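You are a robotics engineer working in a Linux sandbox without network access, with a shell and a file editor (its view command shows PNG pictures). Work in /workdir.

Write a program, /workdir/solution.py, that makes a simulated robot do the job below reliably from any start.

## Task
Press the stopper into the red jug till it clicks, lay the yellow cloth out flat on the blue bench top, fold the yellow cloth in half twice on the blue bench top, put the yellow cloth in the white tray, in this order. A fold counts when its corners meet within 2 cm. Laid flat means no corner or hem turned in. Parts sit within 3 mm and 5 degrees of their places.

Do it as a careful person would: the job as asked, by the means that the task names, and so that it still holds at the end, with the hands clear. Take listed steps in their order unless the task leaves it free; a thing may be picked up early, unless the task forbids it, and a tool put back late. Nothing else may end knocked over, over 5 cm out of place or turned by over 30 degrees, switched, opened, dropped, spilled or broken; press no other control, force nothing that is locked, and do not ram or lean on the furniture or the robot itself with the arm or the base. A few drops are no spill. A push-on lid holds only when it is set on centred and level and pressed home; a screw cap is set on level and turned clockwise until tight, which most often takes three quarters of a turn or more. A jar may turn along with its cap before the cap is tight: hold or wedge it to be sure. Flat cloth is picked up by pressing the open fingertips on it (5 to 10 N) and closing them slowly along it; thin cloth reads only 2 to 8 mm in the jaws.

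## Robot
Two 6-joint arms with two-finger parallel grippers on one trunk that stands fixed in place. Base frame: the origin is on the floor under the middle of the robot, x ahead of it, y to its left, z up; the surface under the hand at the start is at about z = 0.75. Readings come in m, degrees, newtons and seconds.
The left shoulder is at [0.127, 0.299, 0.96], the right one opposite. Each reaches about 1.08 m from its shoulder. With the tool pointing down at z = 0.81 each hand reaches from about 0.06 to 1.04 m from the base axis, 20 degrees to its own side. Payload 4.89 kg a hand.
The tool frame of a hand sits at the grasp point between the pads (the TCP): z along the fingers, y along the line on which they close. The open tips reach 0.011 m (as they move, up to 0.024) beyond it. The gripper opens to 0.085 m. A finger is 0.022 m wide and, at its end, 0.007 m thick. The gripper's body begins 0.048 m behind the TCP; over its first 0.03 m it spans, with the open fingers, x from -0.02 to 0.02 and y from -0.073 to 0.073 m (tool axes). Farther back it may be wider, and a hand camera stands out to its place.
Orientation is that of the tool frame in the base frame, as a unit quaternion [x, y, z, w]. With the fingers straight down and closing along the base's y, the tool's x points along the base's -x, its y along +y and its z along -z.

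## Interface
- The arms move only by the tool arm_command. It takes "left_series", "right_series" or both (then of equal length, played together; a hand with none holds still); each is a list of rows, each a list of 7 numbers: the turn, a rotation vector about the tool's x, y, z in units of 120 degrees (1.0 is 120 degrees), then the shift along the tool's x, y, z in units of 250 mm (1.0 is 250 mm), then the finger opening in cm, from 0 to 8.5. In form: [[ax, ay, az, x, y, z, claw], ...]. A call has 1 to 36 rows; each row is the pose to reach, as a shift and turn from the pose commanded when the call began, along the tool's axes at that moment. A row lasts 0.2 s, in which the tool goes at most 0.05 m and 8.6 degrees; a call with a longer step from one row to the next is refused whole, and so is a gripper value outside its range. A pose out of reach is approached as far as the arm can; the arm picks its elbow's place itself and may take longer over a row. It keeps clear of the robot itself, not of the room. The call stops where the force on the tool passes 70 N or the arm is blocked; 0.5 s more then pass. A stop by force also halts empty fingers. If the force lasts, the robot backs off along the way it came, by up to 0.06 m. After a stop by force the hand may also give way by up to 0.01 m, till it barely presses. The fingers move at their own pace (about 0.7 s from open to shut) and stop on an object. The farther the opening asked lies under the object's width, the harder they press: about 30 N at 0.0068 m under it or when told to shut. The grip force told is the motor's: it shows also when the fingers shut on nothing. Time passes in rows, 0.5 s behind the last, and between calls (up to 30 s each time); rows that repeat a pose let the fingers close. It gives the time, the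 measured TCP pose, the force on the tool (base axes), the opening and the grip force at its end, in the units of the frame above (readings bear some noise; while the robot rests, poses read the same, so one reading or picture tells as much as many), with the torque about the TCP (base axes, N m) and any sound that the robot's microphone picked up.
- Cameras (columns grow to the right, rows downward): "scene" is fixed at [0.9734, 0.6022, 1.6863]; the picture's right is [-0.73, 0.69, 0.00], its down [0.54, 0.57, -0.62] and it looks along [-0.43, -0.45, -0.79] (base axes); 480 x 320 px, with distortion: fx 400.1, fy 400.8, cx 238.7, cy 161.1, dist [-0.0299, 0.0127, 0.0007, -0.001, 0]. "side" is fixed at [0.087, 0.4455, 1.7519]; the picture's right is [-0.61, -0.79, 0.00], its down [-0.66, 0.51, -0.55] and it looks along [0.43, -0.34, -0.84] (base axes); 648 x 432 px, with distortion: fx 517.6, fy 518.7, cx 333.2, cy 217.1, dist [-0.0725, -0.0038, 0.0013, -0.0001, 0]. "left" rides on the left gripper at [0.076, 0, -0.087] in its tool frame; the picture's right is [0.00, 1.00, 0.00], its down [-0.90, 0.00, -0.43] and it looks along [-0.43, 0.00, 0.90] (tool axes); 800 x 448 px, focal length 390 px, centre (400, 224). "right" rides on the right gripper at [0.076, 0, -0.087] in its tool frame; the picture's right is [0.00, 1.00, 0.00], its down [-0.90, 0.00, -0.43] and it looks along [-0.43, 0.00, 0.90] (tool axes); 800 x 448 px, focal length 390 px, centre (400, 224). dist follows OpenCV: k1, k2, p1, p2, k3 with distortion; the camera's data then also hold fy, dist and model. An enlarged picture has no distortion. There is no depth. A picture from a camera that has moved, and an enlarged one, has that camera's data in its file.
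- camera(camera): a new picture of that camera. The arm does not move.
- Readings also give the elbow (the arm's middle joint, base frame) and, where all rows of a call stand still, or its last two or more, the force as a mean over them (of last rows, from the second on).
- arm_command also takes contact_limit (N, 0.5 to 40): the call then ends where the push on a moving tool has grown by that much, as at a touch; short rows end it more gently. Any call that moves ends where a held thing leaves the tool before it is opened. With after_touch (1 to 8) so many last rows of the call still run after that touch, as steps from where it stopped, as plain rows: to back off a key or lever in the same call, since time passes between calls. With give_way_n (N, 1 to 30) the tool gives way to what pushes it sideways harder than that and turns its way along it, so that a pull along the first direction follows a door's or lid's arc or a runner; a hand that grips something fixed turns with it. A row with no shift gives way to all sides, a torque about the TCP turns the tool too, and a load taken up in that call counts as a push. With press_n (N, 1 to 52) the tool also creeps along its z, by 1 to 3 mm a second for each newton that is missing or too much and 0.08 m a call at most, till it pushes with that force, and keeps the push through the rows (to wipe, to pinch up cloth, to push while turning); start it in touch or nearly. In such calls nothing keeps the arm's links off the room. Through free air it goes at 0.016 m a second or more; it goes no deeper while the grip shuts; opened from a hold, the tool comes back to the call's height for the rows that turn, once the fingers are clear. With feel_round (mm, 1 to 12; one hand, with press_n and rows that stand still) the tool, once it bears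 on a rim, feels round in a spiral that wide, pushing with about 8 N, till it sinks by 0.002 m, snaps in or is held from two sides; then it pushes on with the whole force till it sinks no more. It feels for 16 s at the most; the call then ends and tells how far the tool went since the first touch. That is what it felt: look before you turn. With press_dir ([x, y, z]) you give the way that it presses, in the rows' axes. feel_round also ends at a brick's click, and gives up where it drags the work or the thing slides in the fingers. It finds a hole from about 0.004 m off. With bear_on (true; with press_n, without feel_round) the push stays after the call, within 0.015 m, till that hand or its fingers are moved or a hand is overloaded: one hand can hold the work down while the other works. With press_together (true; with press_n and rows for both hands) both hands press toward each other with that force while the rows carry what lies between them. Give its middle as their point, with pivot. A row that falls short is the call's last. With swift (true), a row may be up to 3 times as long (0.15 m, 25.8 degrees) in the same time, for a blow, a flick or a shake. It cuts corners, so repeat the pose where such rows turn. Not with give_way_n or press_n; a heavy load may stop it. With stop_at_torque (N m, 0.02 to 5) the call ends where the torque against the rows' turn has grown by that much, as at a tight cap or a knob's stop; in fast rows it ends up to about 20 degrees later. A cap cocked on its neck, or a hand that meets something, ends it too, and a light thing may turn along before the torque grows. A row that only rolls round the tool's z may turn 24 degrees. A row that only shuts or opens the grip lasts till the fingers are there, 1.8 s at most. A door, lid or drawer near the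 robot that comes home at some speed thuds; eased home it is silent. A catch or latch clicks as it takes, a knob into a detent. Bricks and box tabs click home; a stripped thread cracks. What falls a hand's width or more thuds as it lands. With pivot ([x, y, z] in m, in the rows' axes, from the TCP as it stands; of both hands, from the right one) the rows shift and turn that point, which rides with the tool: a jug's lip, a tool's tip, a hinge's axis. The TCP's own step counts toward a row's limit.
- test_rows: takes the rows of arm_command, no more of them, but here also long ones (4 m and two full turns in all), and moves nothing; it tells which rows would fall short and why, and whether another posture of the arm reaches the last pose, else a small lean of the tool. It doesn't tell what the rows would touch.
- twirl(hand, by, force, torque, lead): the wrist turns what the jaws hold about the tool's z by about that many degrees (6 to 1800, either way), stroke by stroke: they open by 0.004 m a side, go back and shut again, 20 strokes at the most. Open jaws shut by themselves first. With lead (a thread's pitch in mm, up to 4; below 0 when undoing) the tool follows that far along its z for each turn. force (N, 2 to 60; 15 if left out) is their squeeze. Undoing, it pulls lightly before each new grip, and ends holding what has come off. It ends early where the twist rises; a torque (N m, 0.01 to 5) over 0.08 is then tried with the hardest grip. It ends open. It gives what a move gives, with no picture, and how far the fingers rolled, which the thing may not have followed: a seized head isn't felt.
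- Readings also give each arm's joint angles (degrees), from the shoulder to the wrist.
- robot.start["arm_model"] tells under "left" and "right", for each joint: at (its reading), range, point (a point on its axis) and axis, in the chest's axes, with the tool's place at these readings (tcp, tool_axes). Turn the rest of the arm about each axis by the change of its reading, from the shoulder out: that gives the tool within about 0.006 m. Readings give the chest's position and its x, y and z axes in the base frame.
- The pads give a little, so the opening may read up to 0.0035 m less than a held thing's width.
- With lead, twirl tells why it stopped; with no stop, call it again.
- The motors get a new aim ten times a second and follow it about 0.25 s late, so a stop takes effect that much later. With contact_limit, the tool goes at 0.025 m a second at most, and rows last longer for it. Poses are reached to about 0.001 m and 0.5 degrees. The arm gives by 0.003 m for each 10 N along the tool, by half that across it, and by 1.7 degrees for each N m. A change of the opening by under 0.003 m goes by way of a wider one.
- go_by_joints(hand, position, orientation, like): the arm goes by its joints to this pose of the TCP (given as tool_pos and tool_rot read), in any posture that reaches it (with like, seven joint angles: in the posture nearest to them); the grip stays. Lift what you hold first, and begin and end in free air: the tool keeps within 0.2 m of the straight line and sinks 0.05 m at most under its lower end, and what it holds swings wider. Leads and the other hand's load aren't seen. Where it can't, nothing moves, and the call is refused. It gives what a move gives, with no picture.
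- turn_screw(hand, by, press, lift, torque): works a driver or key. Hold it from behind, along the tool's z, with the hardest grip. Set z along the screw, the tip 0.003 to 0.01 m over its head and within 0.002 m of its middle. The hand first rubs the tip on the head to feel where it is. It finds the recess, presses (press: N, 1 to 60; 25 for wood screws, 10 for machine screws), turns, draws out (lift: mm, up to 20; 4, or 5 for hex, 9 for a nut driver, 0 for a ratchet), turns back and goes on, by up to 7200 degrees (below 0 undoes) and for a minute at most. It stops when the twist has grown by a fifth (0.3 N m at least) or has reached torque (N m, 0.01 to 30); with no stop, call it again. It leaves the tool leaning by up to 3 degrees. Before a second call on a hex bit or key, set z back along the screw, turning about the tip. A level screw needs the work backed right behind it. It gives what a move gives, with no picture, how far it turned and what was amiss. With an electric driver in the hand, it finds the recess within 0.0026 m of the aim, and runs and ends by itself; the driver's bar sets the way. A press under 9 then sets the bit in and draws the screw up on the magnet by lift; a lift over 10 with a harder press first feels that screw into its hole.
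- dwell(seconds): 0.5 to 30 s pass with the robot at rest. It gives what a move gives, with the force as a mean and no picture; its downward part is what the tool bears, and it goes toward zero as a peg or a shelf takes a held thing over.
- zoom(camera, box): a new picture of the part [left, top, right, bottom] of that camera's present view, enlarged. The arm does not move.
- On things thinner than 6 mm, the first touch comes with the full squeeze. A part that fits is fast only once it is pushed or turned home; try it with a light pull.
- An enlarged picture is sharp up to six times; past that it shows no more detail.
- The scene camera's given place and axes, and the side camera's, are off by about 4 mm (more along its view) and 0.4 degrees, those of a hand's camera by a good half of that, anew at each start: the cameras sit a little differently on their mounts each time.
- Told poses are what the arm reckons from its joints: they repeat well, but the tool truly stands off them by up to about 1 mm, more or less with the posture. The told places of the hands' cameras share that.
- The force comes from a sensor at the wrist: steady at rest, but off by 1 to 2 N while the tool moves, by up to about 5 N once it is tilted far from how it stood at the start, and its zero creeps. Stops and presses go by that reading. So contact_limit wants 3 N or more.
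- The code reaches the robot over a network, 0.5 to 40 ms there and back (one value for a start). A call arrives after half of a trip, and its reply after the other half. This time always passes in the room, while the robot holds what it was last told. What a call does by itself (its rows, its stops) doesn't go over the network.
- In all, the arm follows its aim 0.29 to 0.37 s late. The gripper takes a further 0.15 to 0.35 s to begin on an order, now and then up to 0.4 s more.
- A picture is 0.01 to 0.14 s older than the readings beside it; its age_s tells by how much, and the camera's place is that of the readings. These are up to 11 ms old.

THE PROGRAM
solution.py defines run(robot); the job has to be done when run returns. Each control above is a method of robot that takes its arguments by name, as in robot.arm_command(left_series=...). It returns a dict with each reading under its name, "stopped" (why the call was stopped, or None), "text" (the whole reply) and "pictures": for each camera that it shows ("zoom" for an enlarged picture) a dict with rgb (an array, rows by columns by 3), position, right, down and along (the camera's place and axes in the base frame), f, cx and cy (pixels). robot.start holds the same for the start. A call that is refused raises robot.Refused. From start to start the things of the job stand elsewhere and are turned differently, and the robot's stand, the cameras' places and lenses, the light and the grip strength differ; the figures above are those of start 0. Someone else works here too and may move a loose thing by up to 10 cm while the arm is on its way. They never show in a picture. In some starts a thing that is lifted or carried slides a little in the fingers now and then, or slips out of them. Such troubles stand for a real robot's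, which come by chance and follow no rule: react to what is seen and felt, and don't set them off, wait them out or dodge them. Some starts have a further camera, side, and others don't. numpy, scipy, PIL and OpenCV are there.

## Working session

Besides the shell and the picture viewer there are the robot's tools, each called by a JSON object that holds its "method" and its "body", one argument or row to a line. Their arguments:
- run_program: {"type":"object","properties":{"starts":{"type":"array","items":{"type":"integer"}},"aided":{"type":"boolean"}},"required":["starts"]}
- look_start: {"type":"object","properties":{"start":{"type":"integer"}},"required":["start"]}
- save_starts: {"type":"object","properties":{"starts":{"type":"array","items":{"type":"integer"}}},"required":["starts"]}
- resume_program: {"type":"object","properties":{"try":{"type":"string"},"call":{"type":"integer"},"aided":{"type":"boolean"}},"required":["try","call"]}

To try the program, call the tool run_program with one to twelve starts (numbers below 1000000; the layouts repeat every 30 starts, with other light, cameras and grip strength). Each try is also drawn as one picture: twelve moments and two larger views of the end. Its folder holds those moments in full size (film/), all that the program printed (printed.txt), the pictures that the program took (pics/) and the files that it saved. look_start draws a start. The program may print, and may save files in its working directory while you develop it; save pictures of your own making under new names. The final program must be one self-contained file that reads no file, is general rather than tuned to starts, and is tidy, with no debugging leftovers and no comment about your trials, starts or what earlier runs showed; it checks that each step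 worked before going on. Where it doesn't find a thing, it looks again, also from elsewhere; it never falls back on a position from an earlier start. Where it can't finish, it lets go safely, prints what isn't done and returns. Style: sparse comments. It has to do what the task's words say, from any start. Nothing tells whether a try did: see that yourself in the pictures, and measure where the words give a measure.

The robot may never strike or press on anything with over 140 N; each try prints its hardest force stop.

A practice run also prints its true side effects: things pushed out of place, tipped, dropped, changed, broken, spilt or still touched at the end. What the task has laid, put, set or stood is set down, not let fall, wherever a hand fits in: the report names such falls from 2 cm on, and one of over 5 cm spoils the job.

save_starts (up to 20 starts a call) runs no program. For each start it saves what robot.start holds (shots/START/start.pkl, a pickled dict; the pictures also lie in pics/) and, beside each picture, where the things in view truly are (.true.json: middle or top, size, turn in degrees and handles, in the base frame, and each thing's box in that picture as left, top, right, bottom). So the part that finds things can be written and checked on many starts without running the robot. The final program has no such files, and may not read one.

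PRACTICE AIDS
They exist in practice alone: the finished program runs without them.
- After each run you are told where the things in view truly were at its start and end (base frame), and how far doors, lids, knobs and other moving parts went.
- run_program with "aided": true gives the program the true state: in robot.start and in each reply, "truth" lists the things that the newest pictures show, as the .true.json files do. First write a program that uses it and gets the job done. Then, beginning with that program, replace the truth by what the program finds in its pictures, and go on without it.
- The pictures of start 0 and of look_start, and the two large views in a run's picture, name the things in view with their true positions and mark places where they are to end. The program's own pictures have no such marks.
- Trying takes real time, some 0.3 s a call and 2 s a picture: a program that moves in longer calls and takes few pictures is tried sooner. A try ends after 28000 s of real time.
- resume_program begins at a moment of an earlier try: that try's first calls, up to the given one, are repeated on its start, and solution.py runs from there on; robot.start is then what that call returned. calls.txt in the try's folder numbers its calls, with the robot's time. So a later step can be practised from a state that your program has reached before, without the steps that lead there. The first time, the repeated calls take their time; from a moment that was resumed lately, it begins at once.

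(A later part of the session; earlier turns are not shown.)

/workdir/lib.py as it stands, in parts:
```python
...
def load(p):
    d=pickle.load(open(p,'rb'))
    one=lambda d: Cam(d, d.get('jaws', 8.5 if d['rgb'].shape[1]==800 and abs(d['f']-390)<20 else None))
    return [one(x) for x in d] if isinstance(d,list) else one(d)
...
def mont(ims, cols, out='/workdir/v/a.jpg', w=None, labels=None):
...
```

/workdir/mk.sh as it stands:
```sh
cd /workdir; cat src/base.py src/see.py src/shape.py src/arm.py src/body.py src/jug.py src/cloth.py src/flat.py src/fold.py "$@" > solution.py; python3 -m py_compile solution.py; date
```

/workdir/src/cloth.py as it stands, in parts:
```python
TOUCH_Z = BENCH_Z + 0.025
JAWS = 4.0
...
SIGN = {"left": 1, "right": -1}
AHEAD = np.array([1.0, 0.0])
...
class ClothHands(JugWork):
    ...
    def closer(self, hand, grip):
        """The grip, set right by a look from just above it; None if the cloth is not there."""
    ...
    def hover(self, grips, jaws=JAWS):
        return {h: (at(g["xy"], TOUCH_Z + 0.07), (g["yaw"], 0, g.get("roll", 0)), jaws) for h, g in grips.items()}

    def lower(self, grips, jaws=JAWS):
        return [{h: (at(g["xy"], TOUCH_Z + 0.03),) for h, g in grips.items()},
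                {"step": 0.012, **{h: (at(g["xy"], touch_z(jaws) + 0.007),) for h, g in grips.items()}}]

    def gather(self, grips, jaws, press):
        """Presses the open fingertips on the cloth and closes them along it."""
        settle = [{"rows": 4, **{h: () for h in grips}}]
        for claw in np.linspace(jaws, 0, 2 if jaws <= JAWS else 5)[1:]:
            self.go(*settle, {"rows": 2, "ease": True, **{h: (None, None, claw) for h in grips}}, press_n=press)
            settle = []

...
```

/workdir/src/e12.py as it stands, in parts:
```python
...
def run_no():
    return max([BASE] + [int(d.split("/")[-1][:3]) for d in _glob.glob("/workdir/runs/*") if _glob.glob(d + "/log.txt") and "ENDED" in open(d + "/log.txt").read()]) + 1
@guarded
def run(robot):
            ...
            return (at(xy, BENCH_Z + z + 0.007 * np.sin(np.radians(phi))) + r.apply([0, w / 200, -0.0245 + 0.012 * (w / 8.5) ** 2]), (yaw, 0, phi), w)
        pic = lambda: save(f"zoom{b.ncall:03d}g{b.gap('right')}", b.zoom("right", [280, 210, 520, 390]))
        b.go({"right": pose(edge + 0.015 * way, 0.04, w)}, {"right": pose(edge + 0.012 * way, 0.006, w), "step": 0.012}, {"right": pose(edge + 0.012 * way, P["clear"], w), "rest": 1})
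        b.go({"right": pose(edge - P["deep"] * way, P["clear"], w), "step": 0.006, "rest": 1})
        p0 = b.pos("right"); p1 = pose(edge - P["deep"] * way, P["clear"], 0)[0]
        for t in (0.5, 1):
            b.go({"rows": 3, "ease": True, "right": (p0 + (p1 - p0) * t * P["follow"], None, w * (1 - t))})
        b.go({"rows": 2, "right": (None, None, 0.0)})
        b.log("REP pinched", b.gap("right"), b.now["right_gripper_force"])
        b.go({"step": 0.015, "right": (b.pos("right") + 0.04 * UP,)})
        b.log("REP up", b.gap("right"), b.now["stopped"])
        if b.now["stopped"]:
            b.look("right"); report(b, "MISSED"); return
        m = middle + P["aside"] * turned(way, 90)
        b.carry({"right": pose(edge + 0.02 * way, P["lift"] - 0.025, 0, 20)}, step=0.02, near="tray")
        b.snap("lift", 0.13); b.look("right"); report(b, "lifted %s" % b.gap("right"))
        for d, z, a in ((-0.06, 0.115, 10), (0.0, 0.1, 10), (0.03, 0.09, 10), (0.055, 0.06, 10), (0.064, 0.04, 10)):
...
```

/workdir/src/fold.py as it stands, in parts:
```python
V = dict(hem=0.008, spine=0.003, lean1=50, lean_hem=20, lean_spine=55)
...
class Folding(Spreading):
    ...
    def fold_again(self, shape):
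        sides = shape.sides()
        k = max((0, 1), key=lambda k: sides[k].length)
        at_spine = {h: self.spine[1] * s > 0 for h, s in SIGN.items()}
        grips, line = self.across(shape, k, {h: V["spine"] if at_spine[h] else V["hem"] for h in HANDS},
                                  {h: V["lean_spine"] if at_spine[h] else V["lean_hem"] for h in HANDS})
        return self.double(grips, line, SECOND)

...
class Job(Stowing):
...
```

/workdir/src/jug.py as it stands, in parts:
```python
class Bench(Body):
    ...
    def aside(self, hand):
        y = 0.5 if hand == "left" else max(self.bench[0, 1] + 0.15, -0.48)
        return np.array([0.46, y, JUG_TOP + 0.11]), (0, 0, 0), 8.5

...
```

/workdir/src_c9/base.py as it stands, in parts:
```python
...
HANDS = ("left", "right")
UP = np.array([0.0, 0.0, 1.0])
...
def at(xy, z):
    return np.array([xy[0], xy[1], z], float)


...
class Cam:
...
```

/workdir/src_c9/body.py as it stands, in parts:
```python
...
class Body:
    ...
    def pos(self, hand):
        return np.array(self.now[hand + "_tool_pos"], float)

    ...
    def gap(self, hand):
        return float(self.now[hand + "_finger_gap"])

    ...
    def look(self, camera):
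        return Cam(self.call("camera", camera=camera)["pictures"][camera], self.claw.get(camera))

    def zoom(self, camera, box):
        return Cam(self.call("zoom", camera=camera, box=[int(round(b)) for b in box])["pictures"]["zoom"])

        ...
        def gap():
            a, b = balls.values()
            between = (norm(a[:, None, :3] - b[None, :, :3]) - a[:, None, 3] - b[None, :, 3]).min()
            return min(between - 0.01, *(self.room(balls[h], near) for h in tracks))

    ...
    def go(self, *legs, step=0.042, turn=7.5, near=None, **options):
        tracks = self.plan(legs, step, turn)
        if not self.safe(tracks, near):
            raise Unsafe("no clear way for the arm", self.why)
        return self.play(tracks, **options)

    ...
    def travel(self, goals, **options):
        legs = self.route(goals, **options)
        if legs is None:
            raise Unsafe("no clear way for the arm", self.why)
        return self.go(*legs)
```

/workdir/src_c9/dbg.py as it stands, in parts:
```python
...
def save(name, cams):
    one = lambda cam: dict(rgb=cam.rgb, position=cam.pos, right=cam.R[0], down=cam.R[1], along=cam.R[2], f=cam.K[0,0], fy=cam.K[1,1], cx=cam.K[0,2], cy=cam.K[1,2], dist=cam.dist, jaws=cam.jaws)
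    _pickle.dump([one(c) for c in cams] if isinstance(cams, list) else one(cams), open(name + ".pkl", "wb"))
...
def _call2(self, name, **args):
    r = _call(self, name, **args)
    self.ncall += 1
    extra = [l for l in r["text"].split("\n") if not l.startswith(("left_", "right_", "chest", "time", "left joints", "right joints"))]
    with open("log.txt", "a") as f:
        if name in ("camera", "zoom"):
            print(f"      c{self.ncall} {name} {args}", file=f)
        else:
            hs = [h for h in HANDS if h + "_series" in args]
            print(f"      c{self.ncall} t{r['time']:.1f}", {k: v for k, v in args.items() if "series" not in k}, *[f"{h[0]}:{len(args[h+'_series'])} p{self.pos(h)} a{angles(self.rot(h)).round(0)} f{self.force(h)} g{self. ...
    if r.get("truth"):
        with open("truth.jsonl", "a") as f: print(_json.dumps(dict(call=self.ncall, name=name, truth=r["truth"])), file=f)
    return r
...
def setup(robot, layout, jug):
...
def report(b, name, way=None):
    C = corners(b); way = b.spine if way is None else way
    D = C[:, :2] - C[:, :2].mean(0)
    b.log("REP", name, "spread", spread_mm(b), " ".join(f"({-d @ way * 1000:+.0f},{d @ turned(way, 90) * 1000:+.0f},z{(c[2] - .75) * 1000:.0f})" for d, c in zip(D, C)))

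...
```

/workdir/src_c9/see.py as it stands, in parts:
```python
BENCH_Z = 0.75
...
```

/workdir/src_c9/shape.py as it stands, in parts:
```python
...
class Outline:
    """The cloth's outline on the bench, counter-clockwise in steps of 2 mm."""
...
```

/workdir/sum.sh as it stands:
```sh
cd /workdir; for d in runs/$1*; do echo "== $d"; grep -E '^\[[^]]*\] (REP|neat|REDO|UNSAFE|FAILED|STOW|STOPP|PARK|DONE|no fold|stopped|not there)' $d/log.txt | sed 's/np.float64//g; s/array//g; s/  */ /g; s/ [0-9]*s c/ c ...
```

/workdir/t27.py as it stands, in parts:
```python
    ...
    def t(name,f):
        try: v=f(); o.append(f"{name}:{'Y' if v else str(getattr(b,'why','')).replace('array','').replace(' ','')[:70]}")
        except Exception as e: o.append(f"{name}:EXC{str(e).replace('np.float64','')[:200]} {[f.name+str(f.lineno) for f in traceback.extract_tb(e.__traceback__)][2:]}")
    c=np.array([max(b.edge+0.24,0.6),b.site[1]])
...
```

```bash
cd /workdir; for d in runs/06[1-9]* runs/07[01]*; do echo "== $d"; grep -E '^\[[^]]*\] (REP)' $d/log.txt | grep -vE "REP (flat|down)" | sed 's/np.float64//g; s/array//g; s/  */ /g; s/^\[[^]]*\] REP//' | cut -c1-140 | awk 'NR<=9'; done | head -150
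```

```text
== runs/061_start32
== runs/061_start36
== runs/061_start39
 hang [0.0021, 0.0021] (-4,+165,z-174) (-6,-165,z-176) (-8,-173,z-175) (-18,+156,z-173) w290 [-0.7 0.2 0.2]
 seen spread 340 (+2,-170,z2) (+2,+164,z1) (-3,+170,z1) (-3,-166,z1)
 seen spread 339 (+3,-169,z2) (+2,+165,z1) (-4,+170,z1) (-1,-165,z1)
 hang [0.0033, 0.0036] (-4,+76,z-156) (-2,+88,z-137) (+2,+79,z-160) (-3,+74,z-159) w135 [-0.2 -0.3 0.5]
 seen spread 21 (-8,-3,z1) (-7,-9,z1) (+10,+2,z2) (+6,+8,z1)
 seen spread 21 (-8,-3,z1) (-7,-8,z1) (+9,+3,z2) (+5,+9,z1)
 hang [0.0021, 0.0021] (+10,+162,z-171) (-8,+153,z-164) (+8,-164,z-175) (+9,-161,z-174) w294 [-0.7 -0.1 0.7]
 seen spread 326 (+8,-166,z1) (-20,-150,z6) (+3,+160,z1) (+8,+156,z1)
 seen spread 326 (+9,-166,z1) (-18,-152,z6) (+2,+161,z1) (+6,+157,z1)
== runs/061_start41
 hang [0.0023, 0.002] (+10,-165,z-174) (+21,+163,z-174) (-4,+169,z-172) (+10,-162,z-176) w298 [0.3 0.7 0. ]
 seen spread 335 (+1,+167,z1) (+3,-164,z3) (-2,-168,z1) (-1,+165,z1)
 seen spread 335 (+5,+167,z1) (-0,-164,z3) (-6,-168,z1) (+2,+165,z1)
 hang [0.0032, 0.0032] (-9,-78,z-158) (+22,-89,z-135) (-6,-76,z-159) (-11,-73,z-161) w134 [0.4 0.7 0.2]
 seen spread 23 (-3,-1,z1) (-11,+9,z3) (+7,-2,z2) (+5,-8,z1)
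 seen spread 23 (-3,+0,z1) (-10,+9,z3) (+7,-2,z2) (+6,-7,z1)
== runs/061_start42
 hang [0.0019, 0.0022] (+5,-165,z-172) (+11,+160,z-172) (+10,+168,z-170) (+3,-159,z-174) w289 [-0.1 0.2 0.6]
 seen spread 331 (-17,+155,z17) (+6,-157,z1) (+6,-164,z1) (+4,+167,z12)
 seen spread 330 (-16,+155,z17) (+7,-157,z1) (+5,-164,z1) (+4,+166,z10)
 hang [0.0041, 0.0037] (+16,+80,z-147) (-9,+74,z-158) (-11,+80,z-156) (+3,+87,z-135) w131 [-0.1 -0.2 -0.1]
 seen spread 14 (+5,+1,z8) (+3,+6,z2) (-3,-1,z1) (-6,-5,z4)
 seen spread 15 (+6,+1,z9) (+3,+6,z2) (-3,-1,z1) (-5,-6,z4)
== runs/061_start43
 hang [0.002, 0.0024] (-5,+170,z-176) (+2,+158,z-174) (+5,-163,z-176) (-9,-157,z-176) w293 [-0.9 -0.5 -0.1]
 seen spread 341 (-1,-172,z1) (+2,-160,z1) (-0,+169,z1) (-0,+163,z1)
 seen spread 341 (-1,-172,z1) (+2,-161,z1) (-0,+169,z1) (-1,+164,z1)
 hang [0.0031, 0.0037] (-2,-83,z-161) (+0,-88,z-134) (-18,-61,z-172) (-12,-61,z-168) w133 [-0.5 -0.4 0.1]
 seen spread 27 (+7,+7,z1) (-12,+10,z1) (-1,-6,z1) (+5,-11,z1)
 seen spread 27 (+8,+7,z1) (-11,+11,z1) (-1,-6,z1) (+5,-11,z1)
 hang [0.0024, 0.0024] (+19,+164,z-160) (-8,-155,z-175) (-9,-164,z-170) (-10,+157,z-165) w292 [-0.2 -0.2 -0.1]
 seen spread 333 (-5,-165,z22) (+8,+162,z1) (+1,+167,z1) (-4,-163,z2)
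 seen spread 329 (-5,-163,z23) (+8,+160,z1) (+1,+165,z1) (-4,-162,z3)
== runs/062_start9
 start [325. 328. 327. 326.] [1. 1. 5. 1.] 0.99
 spread [163. 257. 246. 249.] [ 1. 8. 13. 7.] 0.32
 s0 [163. 257. 246. 249.] [ 1. 8. 13. 7.] 0.32
 spread [267. 263. 232. 230.] [3. 1. 1. 1.] 0.75
 s1 [267. 286. 284. 260.] [2. 1. 1. 1.] 0.81
== runs/063_start9
 start [325. 328. 327. 326.] [1. 1. 5. 1.] 0.99
 put [328. 317. 317. 329.] [1. 1. 1. 1.] 0.91
 put [236. 333. 319. 314.] [1. 3. 9. 1.] 0.87
 s0 [263. 333. 327. 314.] [1. 3. 7. 1.] 0.9
 [ 0.723 -0.13 0.751 0.46 -0.122 0.753 0.463 0.211 0.757 0.788 0.177 0.751]
 put [251. 312. 310. 314.] [1. 1. 1. 1.] 0.8
 put [205. 329. 298. 315.] [1. 5. 7. 1.] 0.8
 s1 [255. 329. 322. 310.] [1. 5. 6. 8.] 0.88
 [ 0.704 -0.126 0.751 0.449 -0.125 0.755 0.448 0.204 0.756 0.769 0.177 0.758]
== runs/064_start9
 {'hem': 0.008, 'spine': 0.003, 'f1': 0.008, 'only': 1} Fold(jaws=6.2, hang=0.165, finish=0.14, lean=35) Fold(jaws=8.5, hang=0.158, finish=0
 hang [0.0125, 0.012] (+23,-166,z-158) (+25,-154,z-165) (+10,+168,z-175) (+14,+163,z-155) w295 [ 0.1 0.1 -1. ]
 seen spread 335 (-1,+168,z2) (+2,+162,z1) (+4,-167,z1) (-5,-163,z4)
== runs/065_start43
 a [316. 332. 313. 311.] [22. 1. 3. 1.] 0.97
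 iron [270. 330. 267. 293.] [8. 1. 3. 1.] 0.73
== runs/066_start43
 pat [317. 332. 317. 314.] [20. 1. 3. 3.] 0.97
 open [326. 327. 329. 332.] [5. 1. 3. 6.] 0.98
== runs/067_start32
 hang [0.002, 0.002] (-27,+169,z-174) (-8,-158,z-176) (-4,-172,z-152) (+17,+152,z-150) w297 [ 1.2 0.2 -0.4]
 seen spread 339 (-13,-171,z1) (+20,+156,z1) (+1,+168,z7) (-7,-153,z29)
 hang [0.002, 0.002] (-6,-160,z-172) (-8,+161,z-172) (-7,+181,z-145) (-13,-144,z-152) w298 [ 0.3 -1.1 0.2]
 seen spread 342 (+11,+175,z2) (+5,-156,z1) (-2,-167,z1) (-14,+148,z1)
 seen spread 344 (+3,+176,z1) (+12,-156,z1) (+5,-168,z1) (-21,+147,z1)
 hang [0.0082, 0.0031] (+10,+73,z-159) (-12,+83,z-162) (-10,+93,z-153) (+0,+59,z-123) w133 [ 0.8 -1. -0.2]
 seen spread 34 (+13,+0,z4) (+10,-3,z1) (-4,-13,z3) (-18,+14,z4)
 pack spread 34 (+13,+0,z4) (+10,-3,z1) (-4,-13,z3) (-18,+14,z4)
 seen spread 35 (+13,+1,z4) (+10,-1,z1) (-3,-13,z4) (-20,+12,z4)
== runs/067_start36
 hang [0.0019, 0.0019] (+17,-164,z-149) (+17,+162,z-157) (+5,+190,z-127) (-0,-135,z-190) w297 [ 0.4 0.4 -0.1]
 seen spread 361 (+2,+181,z8) (+5,-151,z2) (-39,-178,z1) (+31,+148,z1)
== runs/067_start45
 hang [0.0123, 0.0023] (-67,-172,z-140) (-10,+142,z-174) (-19,+167,z-158) (-9,-160,z-153) w293 [-0.3 0.1 -0.3]
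 seen spread 341 (-46,+159,z1) (+23,-129,z7) (+17,-176,z1) (+7,+146,z1)
 hang [0.002, 0.0023] (+25,+162,z-166) (-4,-146,z-168) (+11,-176,z-144) (+17,+153,z-151) w298 [-0.1 -0.3 -0.7]
 seen spread 342 (+8,-169,z8) (+2,+152,z11) (-10,+173,z8) (+1,-155,z13)
 seen spread 342 (+6,-169,z8) (+4,+152,z11) (-8,+172,z8) (-1,-155,z13)
 hang [0.0092, 0.012] (+3,+36,z-215) (-15,+19,z-210) (-33,-61,z-161) (+9,-78,z-141) w133 [ 0. 0.7 -0.7]
 seen spread 129 (+42,-54,z3) (-6,-54,z0) (-17,+49,z1) (-18,+60,z12)
== runs/067_start46
 hang [0.0125, 0.0122] (-30,+160,z-173) (-2,+159,z-152) (-2,-166,z-160) (-15,-159,z-173) w294 [-0.2 0.7 0.4]
 seen spread 334 (+4,-168,z1) (-9,-160,z12) (+1,+166,z9) (+4,+163,z11)
 seen spread 335 (+5,-168,z1) (-7,-161,z12) (-1,+166,z10) (+3,+162,z11)
 hang [0.0029, 0.0035] (-10,-77,z-158) (+11,-69,z-151) (-20,-77,z-156) (-12,-77,z-155) w133 [0.2 1. 0. ]
 seen spread 26 (+7,+3,z1) (+4,-11,z13) (-12,+5,z1) (+0,+3,z1)
 pack spread 26 (+7,+3,z1) (+4,-11,z13) (-12,+5,z1) (+0,+3,z1)
 seen spread 25 (+8,+3,z1) (+4,-11,z13) (-12,+5,z1) (+1,+3,z1)
 seen spread 28 (+12,-2,z5) (-11,-8,z19) (-6,+8,z5) (+5,+2,z5)
 tray spread 28 (+12,-2,z5) (-11,-8,z19) (-6,+8,z5) (+5,+2,z5)
== runs/067_start47
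 hang [0.0019, 0.0023] (-11,+139,z-188) (-18,-152,z-117) (-6,-168,z-156) (-2,+161,z-157) w300 [ 0.8 -1.1 -0.4]
 seen spread 327 (+30,-141,z3) (-54,+139,z1) (+11,+164,z1) (+12,-163,z2)
 seen spread 328 (+21,-143,z3) (-45,+144,z1) (+22,+163,z1) (+2,-164,z1)
 hang [0.0027, 0.0042] (-4,-94,z-121) (+4,-10,z-155) (-20,-82,z-148) (-10,-69,z-134) w124 [-0.3 -0.9 0.5]
 seen spread 114 (-14,+38,z5) (+5,-74,z12) (+0,+19,z1) (+9,+17,z1)
 hang [0.0019, 0.0019] (-16,+170,z-170) (-1,+138,z-158) (-2,-170,z-172) (-4,-159,z-172) w296 [ 0.7 -0.3 -0.8]
 seen spread 343 (-6,-176,z1) (-4,-142,z1) (+6,+166,z1) (+3,+153,z1)
 seen spread 345 (-14,-177,z1) (-10,-142,z1) (+14,+166,z1) (+11,+154,z1)
 hang [0.0027, 0.003] (+11,-48,z-158) (+10,-49,z-117) (-2,-75,z-154) (-1,-59,z-154) w131 [-0.4 -6.7 -0.2]
== runs/067_start48
 hang [0.002, 0.0016] (-21,+163,z-193) (+8,-162,z-196) (+6,-166,z-158) (+10,+163,z-160) w296 [0. 0.4 0.3]
 seen spread 341 (-6,-173,z1) (-19,+164,z1) (+13,+167,z5) (+12,-160,z22)
 hang [0.0024, 0.002] (-12,+175,z-149) (-11,-154,z-174) (+2,-167,z-154) (+0,+160,z-156) w289 [-0.6 -0.1 0.4]
 seen spread 344 (-19,-171,z3) (+10,+157,z2) (+3,+172,z5) (+7,-157,z1)
 seen spread 346 (-23,-172,z2) (+12,+158,z3) (+5,+172,z4) (+7,-157,z1)
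 hang [0.0036, 0.0024] (+21,-29,z-173) (+7,-81,z-137) (-1,-72,z-155) (+18,-70,z-138) w124 [-0.4 -0.6 0.5]
 seen spread 66 (+26,-38,z4) (-12,+16,z1) (-7,+12,z1) (-7,+10,z8)
== runs/068_start9
 68 {'lean1': 45, 'lean_hem': 0, 'lean_spine': 45}
 hang [0.002, 0.0024] (+36,-167,z-160) (+35,-155,z-160) (+16,+169,z-169) (+32,+163,z-158) w296 [-0.8 -0.5 -0.5]
 seen spread 336 (+3,+168,z1) (-3,+163,z1) (+0,-168,z1) (-1,-163,z4)
 seen spread 334 (+4,+167,z1) (-1,+162,z1) (-1,-167,z1) (-2,-163,z4)
 hang [0.0032, 0.0036] (-18,-82,z-149) (-17,-71,z-150) (+1,-79,z-154) (+15,-87,z-134) w138 [-1.1 -1.5 -1.2]
 seen spread 19 (-9,+5,z1) (+3,-6,z1) (+9,-0,z1) (-3,+2,z7)
== runs/069_start9
 69 {'lean1': 60, 'lean_hem': 20, 'lean_spine': 60}
 hang [0.0024, 0.0024] (+50,-167,z-151) (+50,-156,z-153) (+32,+168,z-163) (+47,+163,z-150) w295 [-0.8 -0.9 -1.5]
 seen spread 334 (+2,+167,z1) (-4,+163,z1) (+0,-167,z1) (+1,-163,z3)
 seen spread 334 (+4,+167,z1) (-1,+162,z1) (-2,-167,z1) (-1,-162,z3)
 hang [0.0036, 0.0104] (+2,-80,z-155) (-3,-38,z-175) (+16,-44,z-176) (+26,-84,z-136) w139 [-1. -0.7 -1.7]
 seen spread 60 (-2,+26,z1) (-17,-32,z1) (+19,-15,z3) (-1,+20,z1)
== runs/070_start9
 70 {'lean1': 30, 'lean_hem': 20, 'lean_spine': 20, 'spine': 0.008}
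 hang [0.002, 0.0024] (+43,-167,z-166) (+39,-155,z-162) (+25,+169,z-172) (+36,+164,z-164) w296 [-0.2 -0.2 -1.4]
 seen spread 335 (+4,+168,z1) (-5,+162,z1) (+1,-167,z1) (+1,-164,z4)
 seen spread 333 (+5,+167,z1) (-3,+162,z1) (-1,-166,z1) (-1,-163,z4)
 hang [0.0032, 0.0036] (-8,-82,z-153) (-7,-68,z-153) (+5,-72,z-154) (+28,-90,z-130) w136 [-0.1 -3.3 -1.3]
 seen spread 18 (-2,+1,z1) (+3,-9,z1) (+5,+3,z1) (-6,+5,z8)
== runs/071_start9
 71 {'lean1': 60, 'lean_hem': 20, 'lean_spine': 60, 'again': 5.0}
 hang [0.0024, 0.0024] (+49,-166,z-152) (+48,-156,z-155) (+28,+169,z-162) (+45,+164,z-150) w296 [-1.3 -0.6 -2.2]
 seen spread 335 (+3,+167,z1) (-3,+163,z1) (+0,-168,z1) (+0,-163,z4)
 seen spread 333 (+2,+166,z1) (-2,+162,z1) (+0,-167,z1) (-0,-162,z3)
 hang [0.0024, 0.0032] (-1,-86,z-147) (+1,-72,z-149) (+20,-76,z-150) (+32,-87,z-126) w139 [-0.9 -2.4 -1.6]
 seen spread 17 (-6,+5,z1) (+5,-6,z1) (+7,-3,z1) (-8,+3,z6)
```

```bash
cd /workdir; cat src/e4_f2.py src/e6.py src/e8.py | cut -c1-200 | head -60; ls runs | sed 's/_.*//' | uniq -c | awk '{printf "%s:%s ", $2, $1}'; for d in runs/04* runs/05*; do grep -hE '^\[[^]]*\] REP (\{|[0-9]+ \{|var)' $d/log.txt 2>/dev/null | head -1 | cut -c1-160; done
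```

```text
V.update(shift=0.004, shift_r=0.004, lead=0.08)
@guarded
def run(robot):
    b = setup(robot, 9, (0.396, 0.518))
    b.cloth = np.array([0.6, 0.035])
    shape = Outline([Cam(p, 8.5) for p in _pickle.load(open("/workdir/runs/036_start9/view028.pkl", "rb"))], b.cloth, 0.3, b.bench)
    sides = shape.sides(); k = min((0, 1), key=lambda k: -sides[k].length)
    grips, line = b.across(shape, sides[k].middle, sides[k + 2].middle)
    grips["left"]["xy"] += heading(line + 90) * V.get("shift", 0) - heading(line) * V.get("more", 0)
    grips["right"]["xy"] += heading(line + 90) * V.get("shift_r", 0)
    b.double(grips, line, V.get("jaws", 8.5), 0.158)
    shape = b.see_cloth(); report(b, f"fold2")

@guarded
def run(robot):
    b = setup(robot, 9, (0.396, 0.518))
    b.cloth = np.array([0.61, 0.04]); b.spine = AHEAD
    shape = Outline([Cam(p, 8.5) for p in _pickle.load(open("/workdir/runs/055_start9/view019.pkl", "rb"))], b.cloth, 0.3, b.bench)
    b.travel({"left": b.aside("left")})
    b.log(b.spin(shape, heading(-90), b.tray[0] + [0, 0.265]))
    shape = b.view(b.cloth, "right"); report(b, "spun")
    b.stow(shape)
    shape = b.view(b.cloth, "right"); report(b, "stowed")

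exec(open("/workdir/exp.py").read())
@guarded
def run(robot):
    b = setup(robot, 9, (0.396, 0.518))
    b.cloth = np.array([0.6, 0.035])
    b.log("REP", V, FIRST, SECOND)
    shape = b.see_cloth()
    sense = b.fold_once(shape)
    shape = b.see_cloth(); b.is_neat(shape, SIDE, 0.02)
    if V.get("only"): return
    b.turn_strip(shape, sense)
    shape = b.see_cloth(); b.is_neat(shape, SIDE, 0.02)
    b.fold_again(shape)
    shape = b.see_cloth(); b.is_neat(shape, HALF, 0.02)
    corner_zooms(b, "pack", [0])
    if V.get("stow"): b.log("REP stowed", b.stow(shape, 0.02))
003:1 004:1 005:4 006:12 007:6 008:4 009:4 010:1 011:8 012:8 013:12 014:12 015:12 016:1 017:1 018:12 019:1 020:1 021:1 022:1 023:1 024:1 025:1 026:1 027:1 028:1 029:1 030:1 031:1 032:1 033:1 034:1 035:1 036:1 037:1 038:1 039:1 040:1 041:1 042:1 043:1 044:1 045:1 046:1 047:1 048:1 049:1 050:1 051:1 052:1 053:1 054:1 055:1 056:1 057:1 058:1 059:1 060:1 061:6 062:1 063:1 064:1 065:1 066:1 067:6 068:1 069:1 070:1 071:1 072:6 073:1 074:1 075:1 076:1 077:1 078:1 
```

```bash
cd /workdir; for s in 53 49; do grep -E "neat|\] fold |REP (seen|flat)|tray \(|bench|view" runs/072_start$s/log.txt | sed 's/np.float64//g; s/array//g; s/  */ /g' | cut -c1-200 | awk '/REP flat/{f=1} f' | head -12; done; sed -n '176,178p' runs/072_start53/calls.txt
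```

```text
[322.8 526s c152] REP flat [331. 320. 323. 327.] [ 1. 1. 4. 11.] 0.98
[322.8 526s c152] fold [0.605 0.041] {'left': {'edge': ([0.7009, 0.2075]), 'out': ([-0.0049, 1. ]), 'xy': ([0.701 , 0.1915]), 'lean': 50, 'yaw': -89.71856257879854, 'beside': ([0.003, 0. ])}, 'right':
[356.7 605s c169] view 0.50748050790822 (True, ([0.5784, 0.0408]))
[356.7 605s c169] neat? -179:342/2/3 -87:165/2/2 -0:332/3/1 90:170/2/1
[356.7 605s c169] REP seen spread 331 (+2,-166,z7) (-0,-164,z6) (-1,+164,z1) (-0,+165,z10)
[375.1 639s c176] view 0.5082913789262641 (True, ([0.6799, 0.0337]))
[375.1 639s c176] neat? -109:346/1/2 -14:168/5/3 70:329/2/3 160:168/1/4
[375.1 639s c176] REP seen spread 329 (+6,-164,z5) (+4,-164,z4) (-6,+164,z1) (-5,+164,z9)
[375.1 639s c176] fold [0.605 0.041] {'left': {'edge': ([0.7046, 0.1145]), 'out': ([0.2927, 0.9562]), 'xy': ([0.7076, 0.0968]), 'lean': 20, 'yaw': -107.018982378868, 'beside': ([ 0.0048, -0.0015])}, '
[412.6 774s c194] view 0.2653330363109823 (True, ([0.6022, 0.0425]))
[412.6 774s c194] neat? -89:169/4/4 -4:176/16/2 94:182/12/29 -180:166/2/2
[412.6 774s c194] REP seen spread 43 (-7,-7,z6) (+21,+21,z1) (-9,-10,z5) (-7,-3,z11)
[279.5 424s c139] REP flat [329. 330. 329. 323.] [ 1. 12. 1. 2.] 0.99
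[279.5 424s c139] fold [ 0.58 -0.009] {'left': {'edge': ([0.5358, 0.1447]), 'out': ([-0.0139, 0.9999]), 'xy': ([0.536 , 0.1287]), 'lean': 50, 'yaw': -89.20130061784619, 'beside': ([-0.003, -0. ])}, 'r
[309.5 492s c154] view 0.49529962129650246 (True, ([ 0.5509, -0.0049]))
[309.5 492s c154] neat? -91:166/1/2 -1:333/5/4 90:166/2/6 179:329/4/1
[309.5 492s c154] REP seen spread 335 (+1,-161,z1) (-12,+155,z1) (+6,+170,z1) (+6,-165,z1)
[327.8 528s c161] view 0.4966718645578079 (True, ([ 0.5945, -0.0051]))
[327.8 528s c161] neat? -160:166/2/2 -71:332/4/3 19:166/2/5 109:333/3/1
[327.8 528s c161] REP seen spread 335 (-3,-161,z1) (-8,+156,z1) (+10,+170,z1) (+1,-165,z2)
[327.8 528s c161] fold [ 0.58 -0.009] {'left': {'edge': ([0.5677, 0.0719]), 'out': ([-0.3308, 0.9437]), 'xy': ([0.5758, 0.0578]), 'lean': 55, 'yaw': -70.68462646850332, 'beside': ([0.0057, 0.002 ])}, 
[389.3 733s c191] view 0.2780396524838493 (True, ([0.5704, 0.0011]))
[389.3 733s c191] neat? -92:157/3/3 -16:223/41/1 104:215/41/61 177:155/2/1
[389.3 733s c191] REP seen spread 89 (+4,-24,z17) (+21,-44,z14) (-15,+30,z1) (-9,+39,z1)
176 375.1 s camera
177 379.4 s arm_command
178 379.4 s camera
```

```bash
cd /workdir; grep -m1 -A1 "bench" runs/072_start53/log.txt | cut -c1-200; cat > src/e13.py <<'EOF'

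import glob as _glob
exec(open("/workdir/exp.py").read())
def run_no():
    return max([BASE] + [int(d.split("/")[-1][:3]) for d in _glob.glob("/workdir/runs/*") if _glob.glob(d + "/log.txt") and "ENDED" in open(d + "/log.txt").read()]) + 1
def _pinch(self, grips, jaws=JAWS, press=9):
    P = V
    hem = [h for h in HANDS if self.spine[1] * SIGN[h] < 0][0]; sp = HANDS[hem == "left"]
    pic = lambda: save(f"zoom{self.ncall:03d}g{self.gap(hem)}", self.zoom(hem, [220, 178, 580, 448]))
    self.travel(self.hover(grips, jaws))
    grips = {h: self.closer(h, g) for h, g in grips.items()}
    self.go(*self.lower(grips, jaws))
    if P["mode"] == "both":
        self.go({"rows": 4, **{h: () for h in grips}}, press_n=press)
        for claw in np.linspace(jaws, 0, 5)[1:]:
            self.go({"rows": 2, "ease": True, **{h: (None, None, claw) for h in grips}}, press_n=press)
            pic()
    else:
        self.go({hem: (self.pos(hem) + 0.012 * UP,)})
        self.gather({sp: grips[sp]}, jaws, press)
        pic()
        if P.get("lift"):
            self.go({sp: (self.pos(sp) + P["lift"] * UP,)}, step=0.015); pic()
        hj = P.get("hem_jaws", jaws)
        self.go({hem: (None, None, hj)}); self.go(self.lower({hem: grips[hem]}, hj)[1])
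        self.go({"rows": 4, hem: ()}, press_n=P["press"]); pic()
        for claw in np.linspace(hj, 0, 5)[1:]:
            self.go({"rows": 2, "ease": True, hem: (None, None, claw)}, press_n=P["press"])
            if claw < hj * 0.6: pic()
    for less in (6, 3):
        if any(self.now[h + "_gripper_force"] < 5 for h in grips):
            self.go({"rows": 2, **{h: (None, None, 0.0) for h in grips}}, press_n=less)
    self.log("REP pinched", hem, [(self.gap(h), self.now[h + "_gripper_force"]) for h in grips]); self.look("scene"); report(self, "gathered", AHEAD)
    self.go({"step": 0.015, **{h: (at(self.pos(h), TOUCH_Z + 0.04),) for h in grips}})
    pic()
    return True
Job.pinch = _pinch
@guarded
def run(robot):
    n = run_no()
    b = setup(robot, LAYOUT, JUG)
    try:
        V.update(mode="both", press=9); V.update(QUEUE[n])
        b.log("REP", n, QUEUE[n])
        b.claw = dict(left=8.5, right=8.5)
        b.spine = np.array(SPINE)
        shape = Outline([Cam(p, 8.5) for p in _pickle.load(open(VIEW, "rb"))], np.array(AT), 0.32, b.bench)
        b.fold_again(shape)
        b.travel({"left": (at(b.cloth + [-0.02, 0], BENCH_Z + 0.2), 0, 8.5), "right": b.aside("right")})
        save(f"zoom{b.ncall:03d}end", b.zoom("left", [100, 0, 700, 448])); b.look("left"); report(b, "pack")
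    finally:
        b.log("ENDED")
EOF
cat > exp.py <<'EOF'
BASE = 78
LAYOUT, JUG, SPINE, VIEW, AT = 23, (0.55, 0.58), (-0.3, -0.95), "/workdir/runs/072_start53/view176.pkl", (0.68, 0.034)
QUEUE = {79: dict(mode="both"), 80: dict(mode="seq", hem=0.003)}
EOF
sh mk.sh src/dbg.py src/e13.py
```

```text
[2.4 3s c3] bench [[ 0.48  -0.625]
 [ 1.15   0.585]] (array([ 0.696, -0.338]), array([0.118, 0.119]), 0.0, np.False_)
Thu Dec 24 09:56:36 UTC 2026
```

{"method": "resume_program", "body": {
  "try": "072_start53",
  "call": 176,
  "aided": true
}}

```text
start 53: the program ran to its end; ended at 414 s after 26 calls; force stops 0; side effects: none; picture: runs/079_start53/film.png
truly, at the start (base frame, m): small red jug middle [0.616, 0.257, 0.842], turned 102.0 degrees; small black stopper middle [0.545, 0.423, 0.77], turned -47.0 degrees; yellow cloth middle [0.773, 0.261, 0.77], its own corners [[0.675, 0.286, 0.754], [0.728, 0.163, 0.751], [0.763, 0.218, 0.782], [0.804, 0.327, 0.751]], 29% lying open; blue bench top top [0.825, -0.02, 0.75], turned -90.0 degrees; tray top [0.695, -0.34, 0.754], turned -90.0 degrees; white tray middle [0.695, -0.34, 0.766], turned -90.0 degrees
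truly, at the end (base frame, m): small red jug middle [0.547, 0.504, 0.842], turned 102.0 degrees; small black stopper middle [0.545, 0.515, 0.931], turned -48.0 degrees; yellow cloth middle [0.598, 0.045, 0.755], its own corners [[0.658, 0.141, 0.754], [0.691, 0.112, 0.751], [0.661, 0.127, 0.758], [0.661, 0.121, 0.762]], 28% lying open; blue bench top top [0.825, -0.02, 0.75], turned -90.0 degrees; tray top [0.695, -0.34, 0.754], turned -90.0 degrees; white tray middle [0.695, -0.34, 0.766], turned -90.0 degrees
```

{"method": "resume_program", "body": {
  "try": "072_start53",
  "call": 176,
  "aided": true
}}

```text
start 53: the program ran to its end; ended at 425 s after 34 calls; force stops 0; side effects: none; picture: runs/080_start53/film.png
truly, at the start (base frame, m): small red jug middle [0.616, 0.257, 0.842], turned 102.0 degrees; small black stopper middle [0.545, 0.423, 0.77], turned -47.0 degrees; yellow cloth middle [0.773, 0.261, 0.77], its own corners [[0.675, 0.286, 0.754], [0.728, 0.163, 0.751], [0.763, 0.218, 0.782], [0.804, 0.327, 0.751]], 29% lying open; blue bench top top [0.825, -0.02, 0.75], turned -90.0 degrees; tray top [0.695, -0.34, 0.754], turned -90.0 degrees; white tray middle [0.695, -0.34, 0.766], turned -90.0 degrees
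truly, at the end (base frame, m): small red jug middle [0.547, 0.504, 0.842], turned 102.0 degrees; small black stopper middle [0.545, 0.515, 0.931], turned -48.0 degrees; yellow cloth middle [0.594, 0.046, 0.761], its own corners [[0.627, 0.146, 0.759], [0.668, 0.125, 0.751], [0.675, 0.116, 0.757], [0.668, 0.116, 0.764]], 25% lying open; blue bench top top [0.825, -0.02, 0.75], turned -90.0 degrees; tray top [0.695, -0.34, 0.754], turned -90.0 degrees; white tray middle [0.695, -0.34, 0.766], turned -90.0 degrees
```

```bash
cd /workdir; sh sum.sh 079; sh sum.sh 080; cat > zm.py <<'EOF'
from lib import *
fs=[f for r in sys.argv[1].split(',') for f in sorted(glob.glob('runs/'+r+'*/zoom*.pkl'))]
mont([load(f).rgb for f in fs],int(sys.argv[2]),w=int(sys.argv[3]),labels=[f[5:8]+' '+os.path.basename(f)[4:-4] for f in fs])
EOF
python3 zm.py 079,080 4 400
```

```text
== runs/079_start53
[375.1 c0] REP 79 {'mode': 'both'}
[396.1 c13] REP pinched left [(0.0041, 10.0), (0.0031, 9.7)]
[396.1 c14] REP gathered spread 251 (+114,+47,z7) (+118,+44,z8) (-117,-45,z1) (-115,-47,z11)
[401.4 c18] REP hang [0.0041, 0.0029] (-6,+103,z-146) (-8,+76,z-163) (+14,+88,z-135) (+29,+85,z-129) w135 [-0.7 -0.7 -0.9]
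[406.0 c21] REP down (+122,+116,z-33) (+157,+90,z-36) (+125,+102,z-30) (+125,+97,z-25) w134 [-1.6 -1.5 0.1]
[413.4 c26] REP pack spread 44 (-10,-16,z4) (+23,+13,z1) (-7,-2,z8) (-7,+4,z12)
== runs/080_start53
[375.1 c0] REP 80 {'mode': 'seq', 'hem': 0.003}
[407.8 c21] REP pinched left [(0.012, 25.3), (0.0024, 28.3)]
[407.8 c22] REP gathered spread 245 (+110,+50,z9) (+113,+48,z9) (-112,-48,z1) (-110,-51,z8)
[413.0 c26] REP hang [0.0065, 0.0024] (+11,+103,z-123) (+1,+89,z-144) (+24,+73,z-151) (+36,+74,z-137) w135 [-0.8 -0.8 -0.4]
[417.6 c29] REP down (+95,+113,z-28) (+137,+94,z-35) (+144,+87,z-27) (+137,+85,z-22) w135 [-1. -1.7 -0.3]
[424.8 c34] REP pack spread 57 (-32,-20,z9) (+9,+1,z1) (+16,+10,z7) (+9,+10,z14)
```

View /workdir/v/a.jpg

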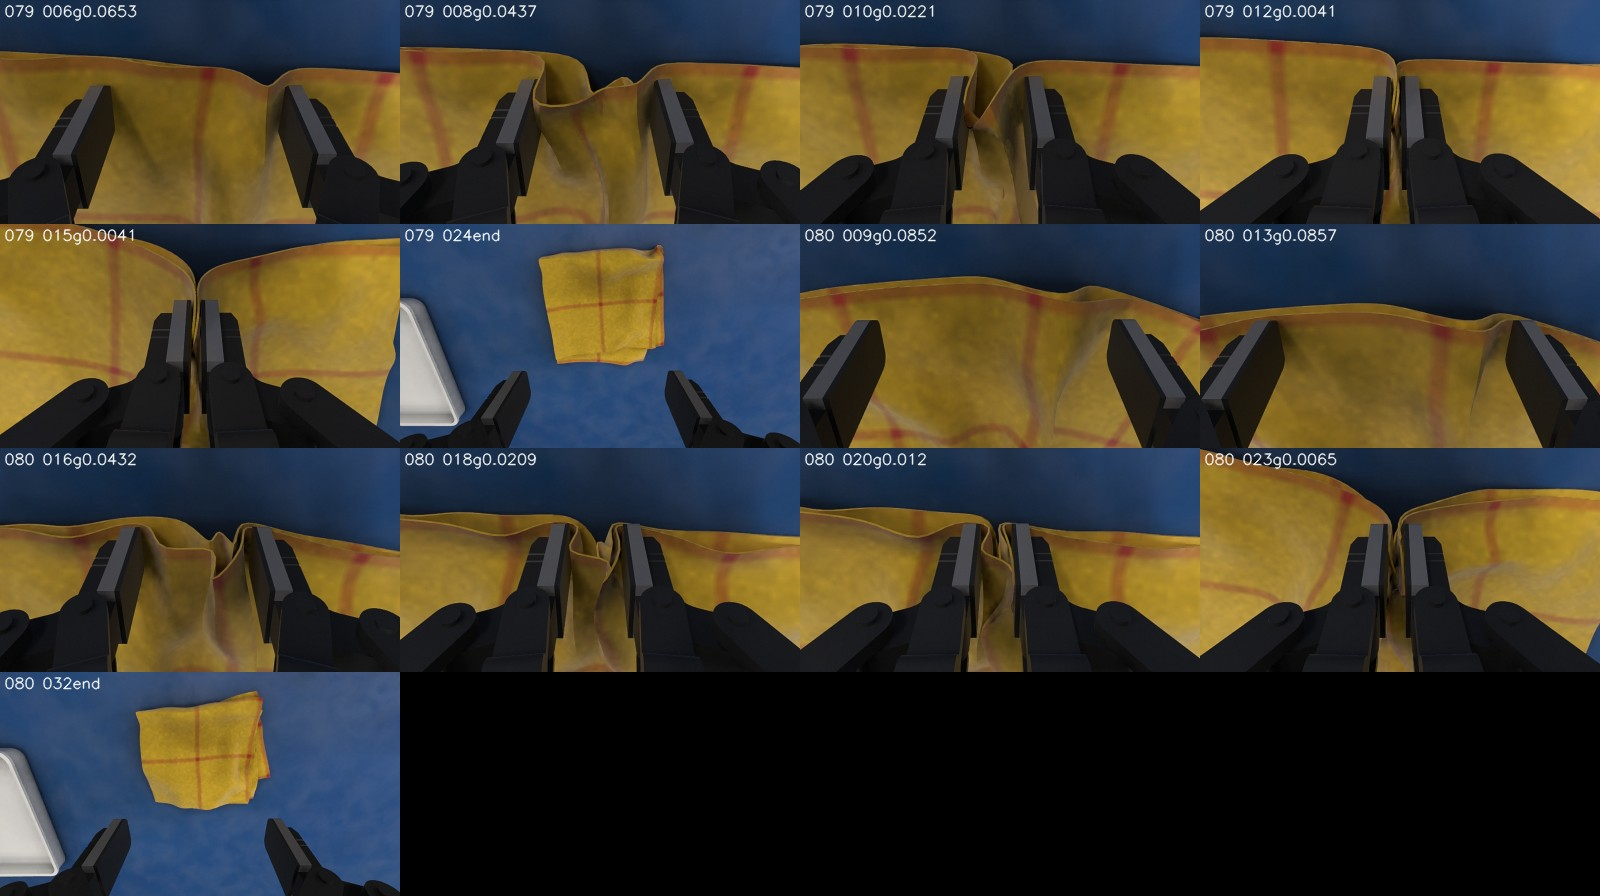

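```bash
cd /workdir; python3 - <<'EOF'
s=open('src/e13.py').read()
s=s.replace("self.zoom(hem, [220, 178, 580, 448])","self.zoom(hem, [300, 215, 500, 395] if self.gap(hem) < 0.03 else [250, 178, 550, 448])")
s=s.replace("    P = V\n","    P = V; jaws = P.get('jaws', jaws)\n")
s=s.replace("    self.travel(self.hover(grips, jaws))\n","    grips[hem]['xy'] = grips[hem]['xy'] + (0.016 - P.get('inset', 0.016)) * grips[hem]['out']\n    self.travel(self.hover(grips, jaws))\n",1)
s=s.replace("for claw in np.linspace(jaws, 0, 5)[1:]:\n            self.go({\"rows\": 2, \"ease\": True, **{h: (None, None, claw) for h in grips}}, press_n=press)","for claw in jaws * np.array(P.get('steps', [0.75, 0.5, 0.25, 0])):\n            self.go({\"rows\": 2, \"ease\": True, **{h: (None, None, claw) for h in grips}}, press_n=P['press'])")
s=s.replace('self.go({"rows": 4, **{h: () for h in grips}}, press_n=press)','self.go({"rows": 4, **{h: () for h in grips}}, press_n=P["press"])')
s=s.replace("Job.pinch = _pinch","""Job.pinch = _pinch
_hung = hung
def hung(b, name):
    _hung(b, name); hem = [h for h in HANDS if b.spine[1] * SIGN[h] < 0][0]
    if name[0] == "h": save(f"zoom{b.ncall:03d}hang", b.zoom(hem, [300, 215, 500, 395]))
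""")
open('src/e13.py','w').write(s)
EOF
cat > exp.py <<'EOF'
BASE = 80
LAYOUT, JUG, SPINE, VIEW, AT = 23, (0.55, 0.58), (-0.3, -0.95), "/workdir/runs/072_start53/view176.pkl", (0.68, 0.034)
QUEUE = {81: dict(jaws=6.8, hem=0.0, spine=0.0), 82: dict(jaws=6.8, hem=0.0, spine=0.0, inset=0.006)}
EOF
sh mk.sh src/dbg.py src/e13.py
```

```text
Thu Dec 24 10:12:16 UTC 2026
```

{"method": "resume_program", "body": {
  "try": "072_start53",
  "call": 176,
  "aided": true
}}

```text
start 53: the program ran to its end; ended at 416 s after 29 calls; force stops 0; side effects: none; picture: runs/081_start53/film.png
truly, at the start (base frame, m): small red jug middle [0.616, 0.257, 0.842], turned 102.0 degrees; small black stopper middle [0.545, 0.423, 0.77], turned -47.0 degrees; yellow cloth middle [0.773, 0.261, 0.77], its own corners [[0.675, 0.286, 0.754], [0.728, 0.163, 0.751], [0.763, 0.218, 0.782], [0.804, 0.327, 0.751]], 29% lying open; blue bench top top [0.825, -0.02, 0.75], turned -90.0 degrees; tray top [0.695, -0.34, 0.754], turned -90.0 degrees; white tray middle [0.695, -0.34, 0.766], turned -90.0 degrees
truly, at the end (base frame, m): small red jug middle [0.547, 0.504, 0.842], turned 102.0 degrees; small black stopper middle [0.545, 0.515, 0.931], turned -48.0 degrees; yellow cloth middle [0.601, 0.044, 0.759], its own corners [[0.653, 0.147, 0.754], [0.674, 0.123, 0.751], [0.682, 0.11, 0.751], [0.678, 0.113, 0.765]], 26% lying open; blue bench top top [0.825, -0.02, 0.75], turned -90.0 degrees; tray top [0.695, -0.34, 0.754], turned -90.0 degrees; white tray middle [0.695, -0.34, 0.766], turned -90.0 degrees
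```

{"method": "resume_program", "body": {
  "try": "072_start53",
  "call": 176,
  "aided": true
}}

```text
start 53: the program ran to its end; ended at 415 s after 29 calls; force stops 0; side effects: none; picture: runs/082_start53/film.png
truly, at the start (base frame, m): small red jug middle [0.616, 0.257, 0.842], turned 102.0 degrees; small black stopper middle [0.545, 0.423, 0.77], turned -47.0 degrees; yellow cloth middle [0.773, 0.261, 0.77], its own corners [[0.675, 0.286, 0.754], [0.728, 0.163, 0.751], [0.763, 0.218, 0.782], [0.804, 0.327, 0.751]], 29% lying open; blue bench top top [0.825, -0.02, 0.75], turned -90.0 degrees; tray top [0.695, -0.34, 0.754], turned -90.0 degrees; white tray middle [0.695, -0.34, 0.766], turned -90.0 degrees
truly, at the end (base frame, m): small red jug middle [0.547, 0.504, 0.842], turned 102.0 degrees; small black stopper middle [0.545, 0.515, 0.931], turned -48.0 degrees; yellow cloth middle [0.597, 0.035, 0.757], its own corners [[0.638, 0.119, 0.751], [0.659, 0.115, 0.751], [0.669, 0.107, 0.751], [0.676, 0.1, 0.762]], 25% lying open; blue bench top top [0.825, -0.02, 0.75], turned -90.0 degrees; tray top [0.695, -0.34, 0.754], turned -90.0 degrees; white tray middle [0.695, -0.34, 0.766], turned -90.0 degrees
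```

```bash
cd /workdir; sh sum.sh 081; sh sum.sh 082; python3 zm.py 081,082 7 280
```

```text
== runs/081_start53
[375.1 c0] REP 81 {'jaws': 6.8, 'hem': 0.0, 'spine': 0.0}
[397.2 c15] REP pinched left [(0.0089, 3.7), (0.0031, 5.4)]
[397.2 c16] REP gathered spread 268 (+124,+51,z8) (+124,+50,z7) (-124,-50,z1) (-123,-50,z11)
[403.0 c20] REP hang [0.0048, 0.0031] (+0,+102,z-148) (-9,+89,z-152) (+14,+70,z-158) (+31,+72,z-148) w133 [-1.3 -4.6 -0.1]
[407.8 c24] REP down (+120,+118,z-32) (+142,+95,z-35) (+151,+82,z-35) (+147,+85,z-21) w133 [-1.5 -5.8 -0.7]
[416.0 c29] REP pack spread 47 (-19,-24,z4) (+2,+0,z1) (+10,+13,z1) (+6,+10,z15)
== runs/082_start53
[375.1 c0] REP 82 {'jaws': 6.8, 'hem': 0.0, 'spine': 0.0, 'inset': 0.006}
[397.9 c15] REP pinched left [(0.0031, 27.6), (0.0024, 27.5)]
[397.9 c16] REP gathered spread 264 (+123,+50,z7) (+122,+48,z6) (-122,-49,z1) (-121,-50,z11)
[402.9 c20] REP hang [0.0031, 0.0024] (-16,+93,z-146) (-14,+90,z-141) (+11,+70,z-151) (+33,+66,z-146) w134 [-1.3 -1.2 -0.4]
[407.6 c24] REP down (+106,+89,z-35) (+127,+86,z-35) (+139,+78,z-35) (+145,+72,z-25) w134 [-1.2 -1.9 -0.5]
[415.1 c29] REP pack spread 44 (-23,-9,z1) (-2,-5,z1) (+8,+3,z1) (+15,+10,z12)
```

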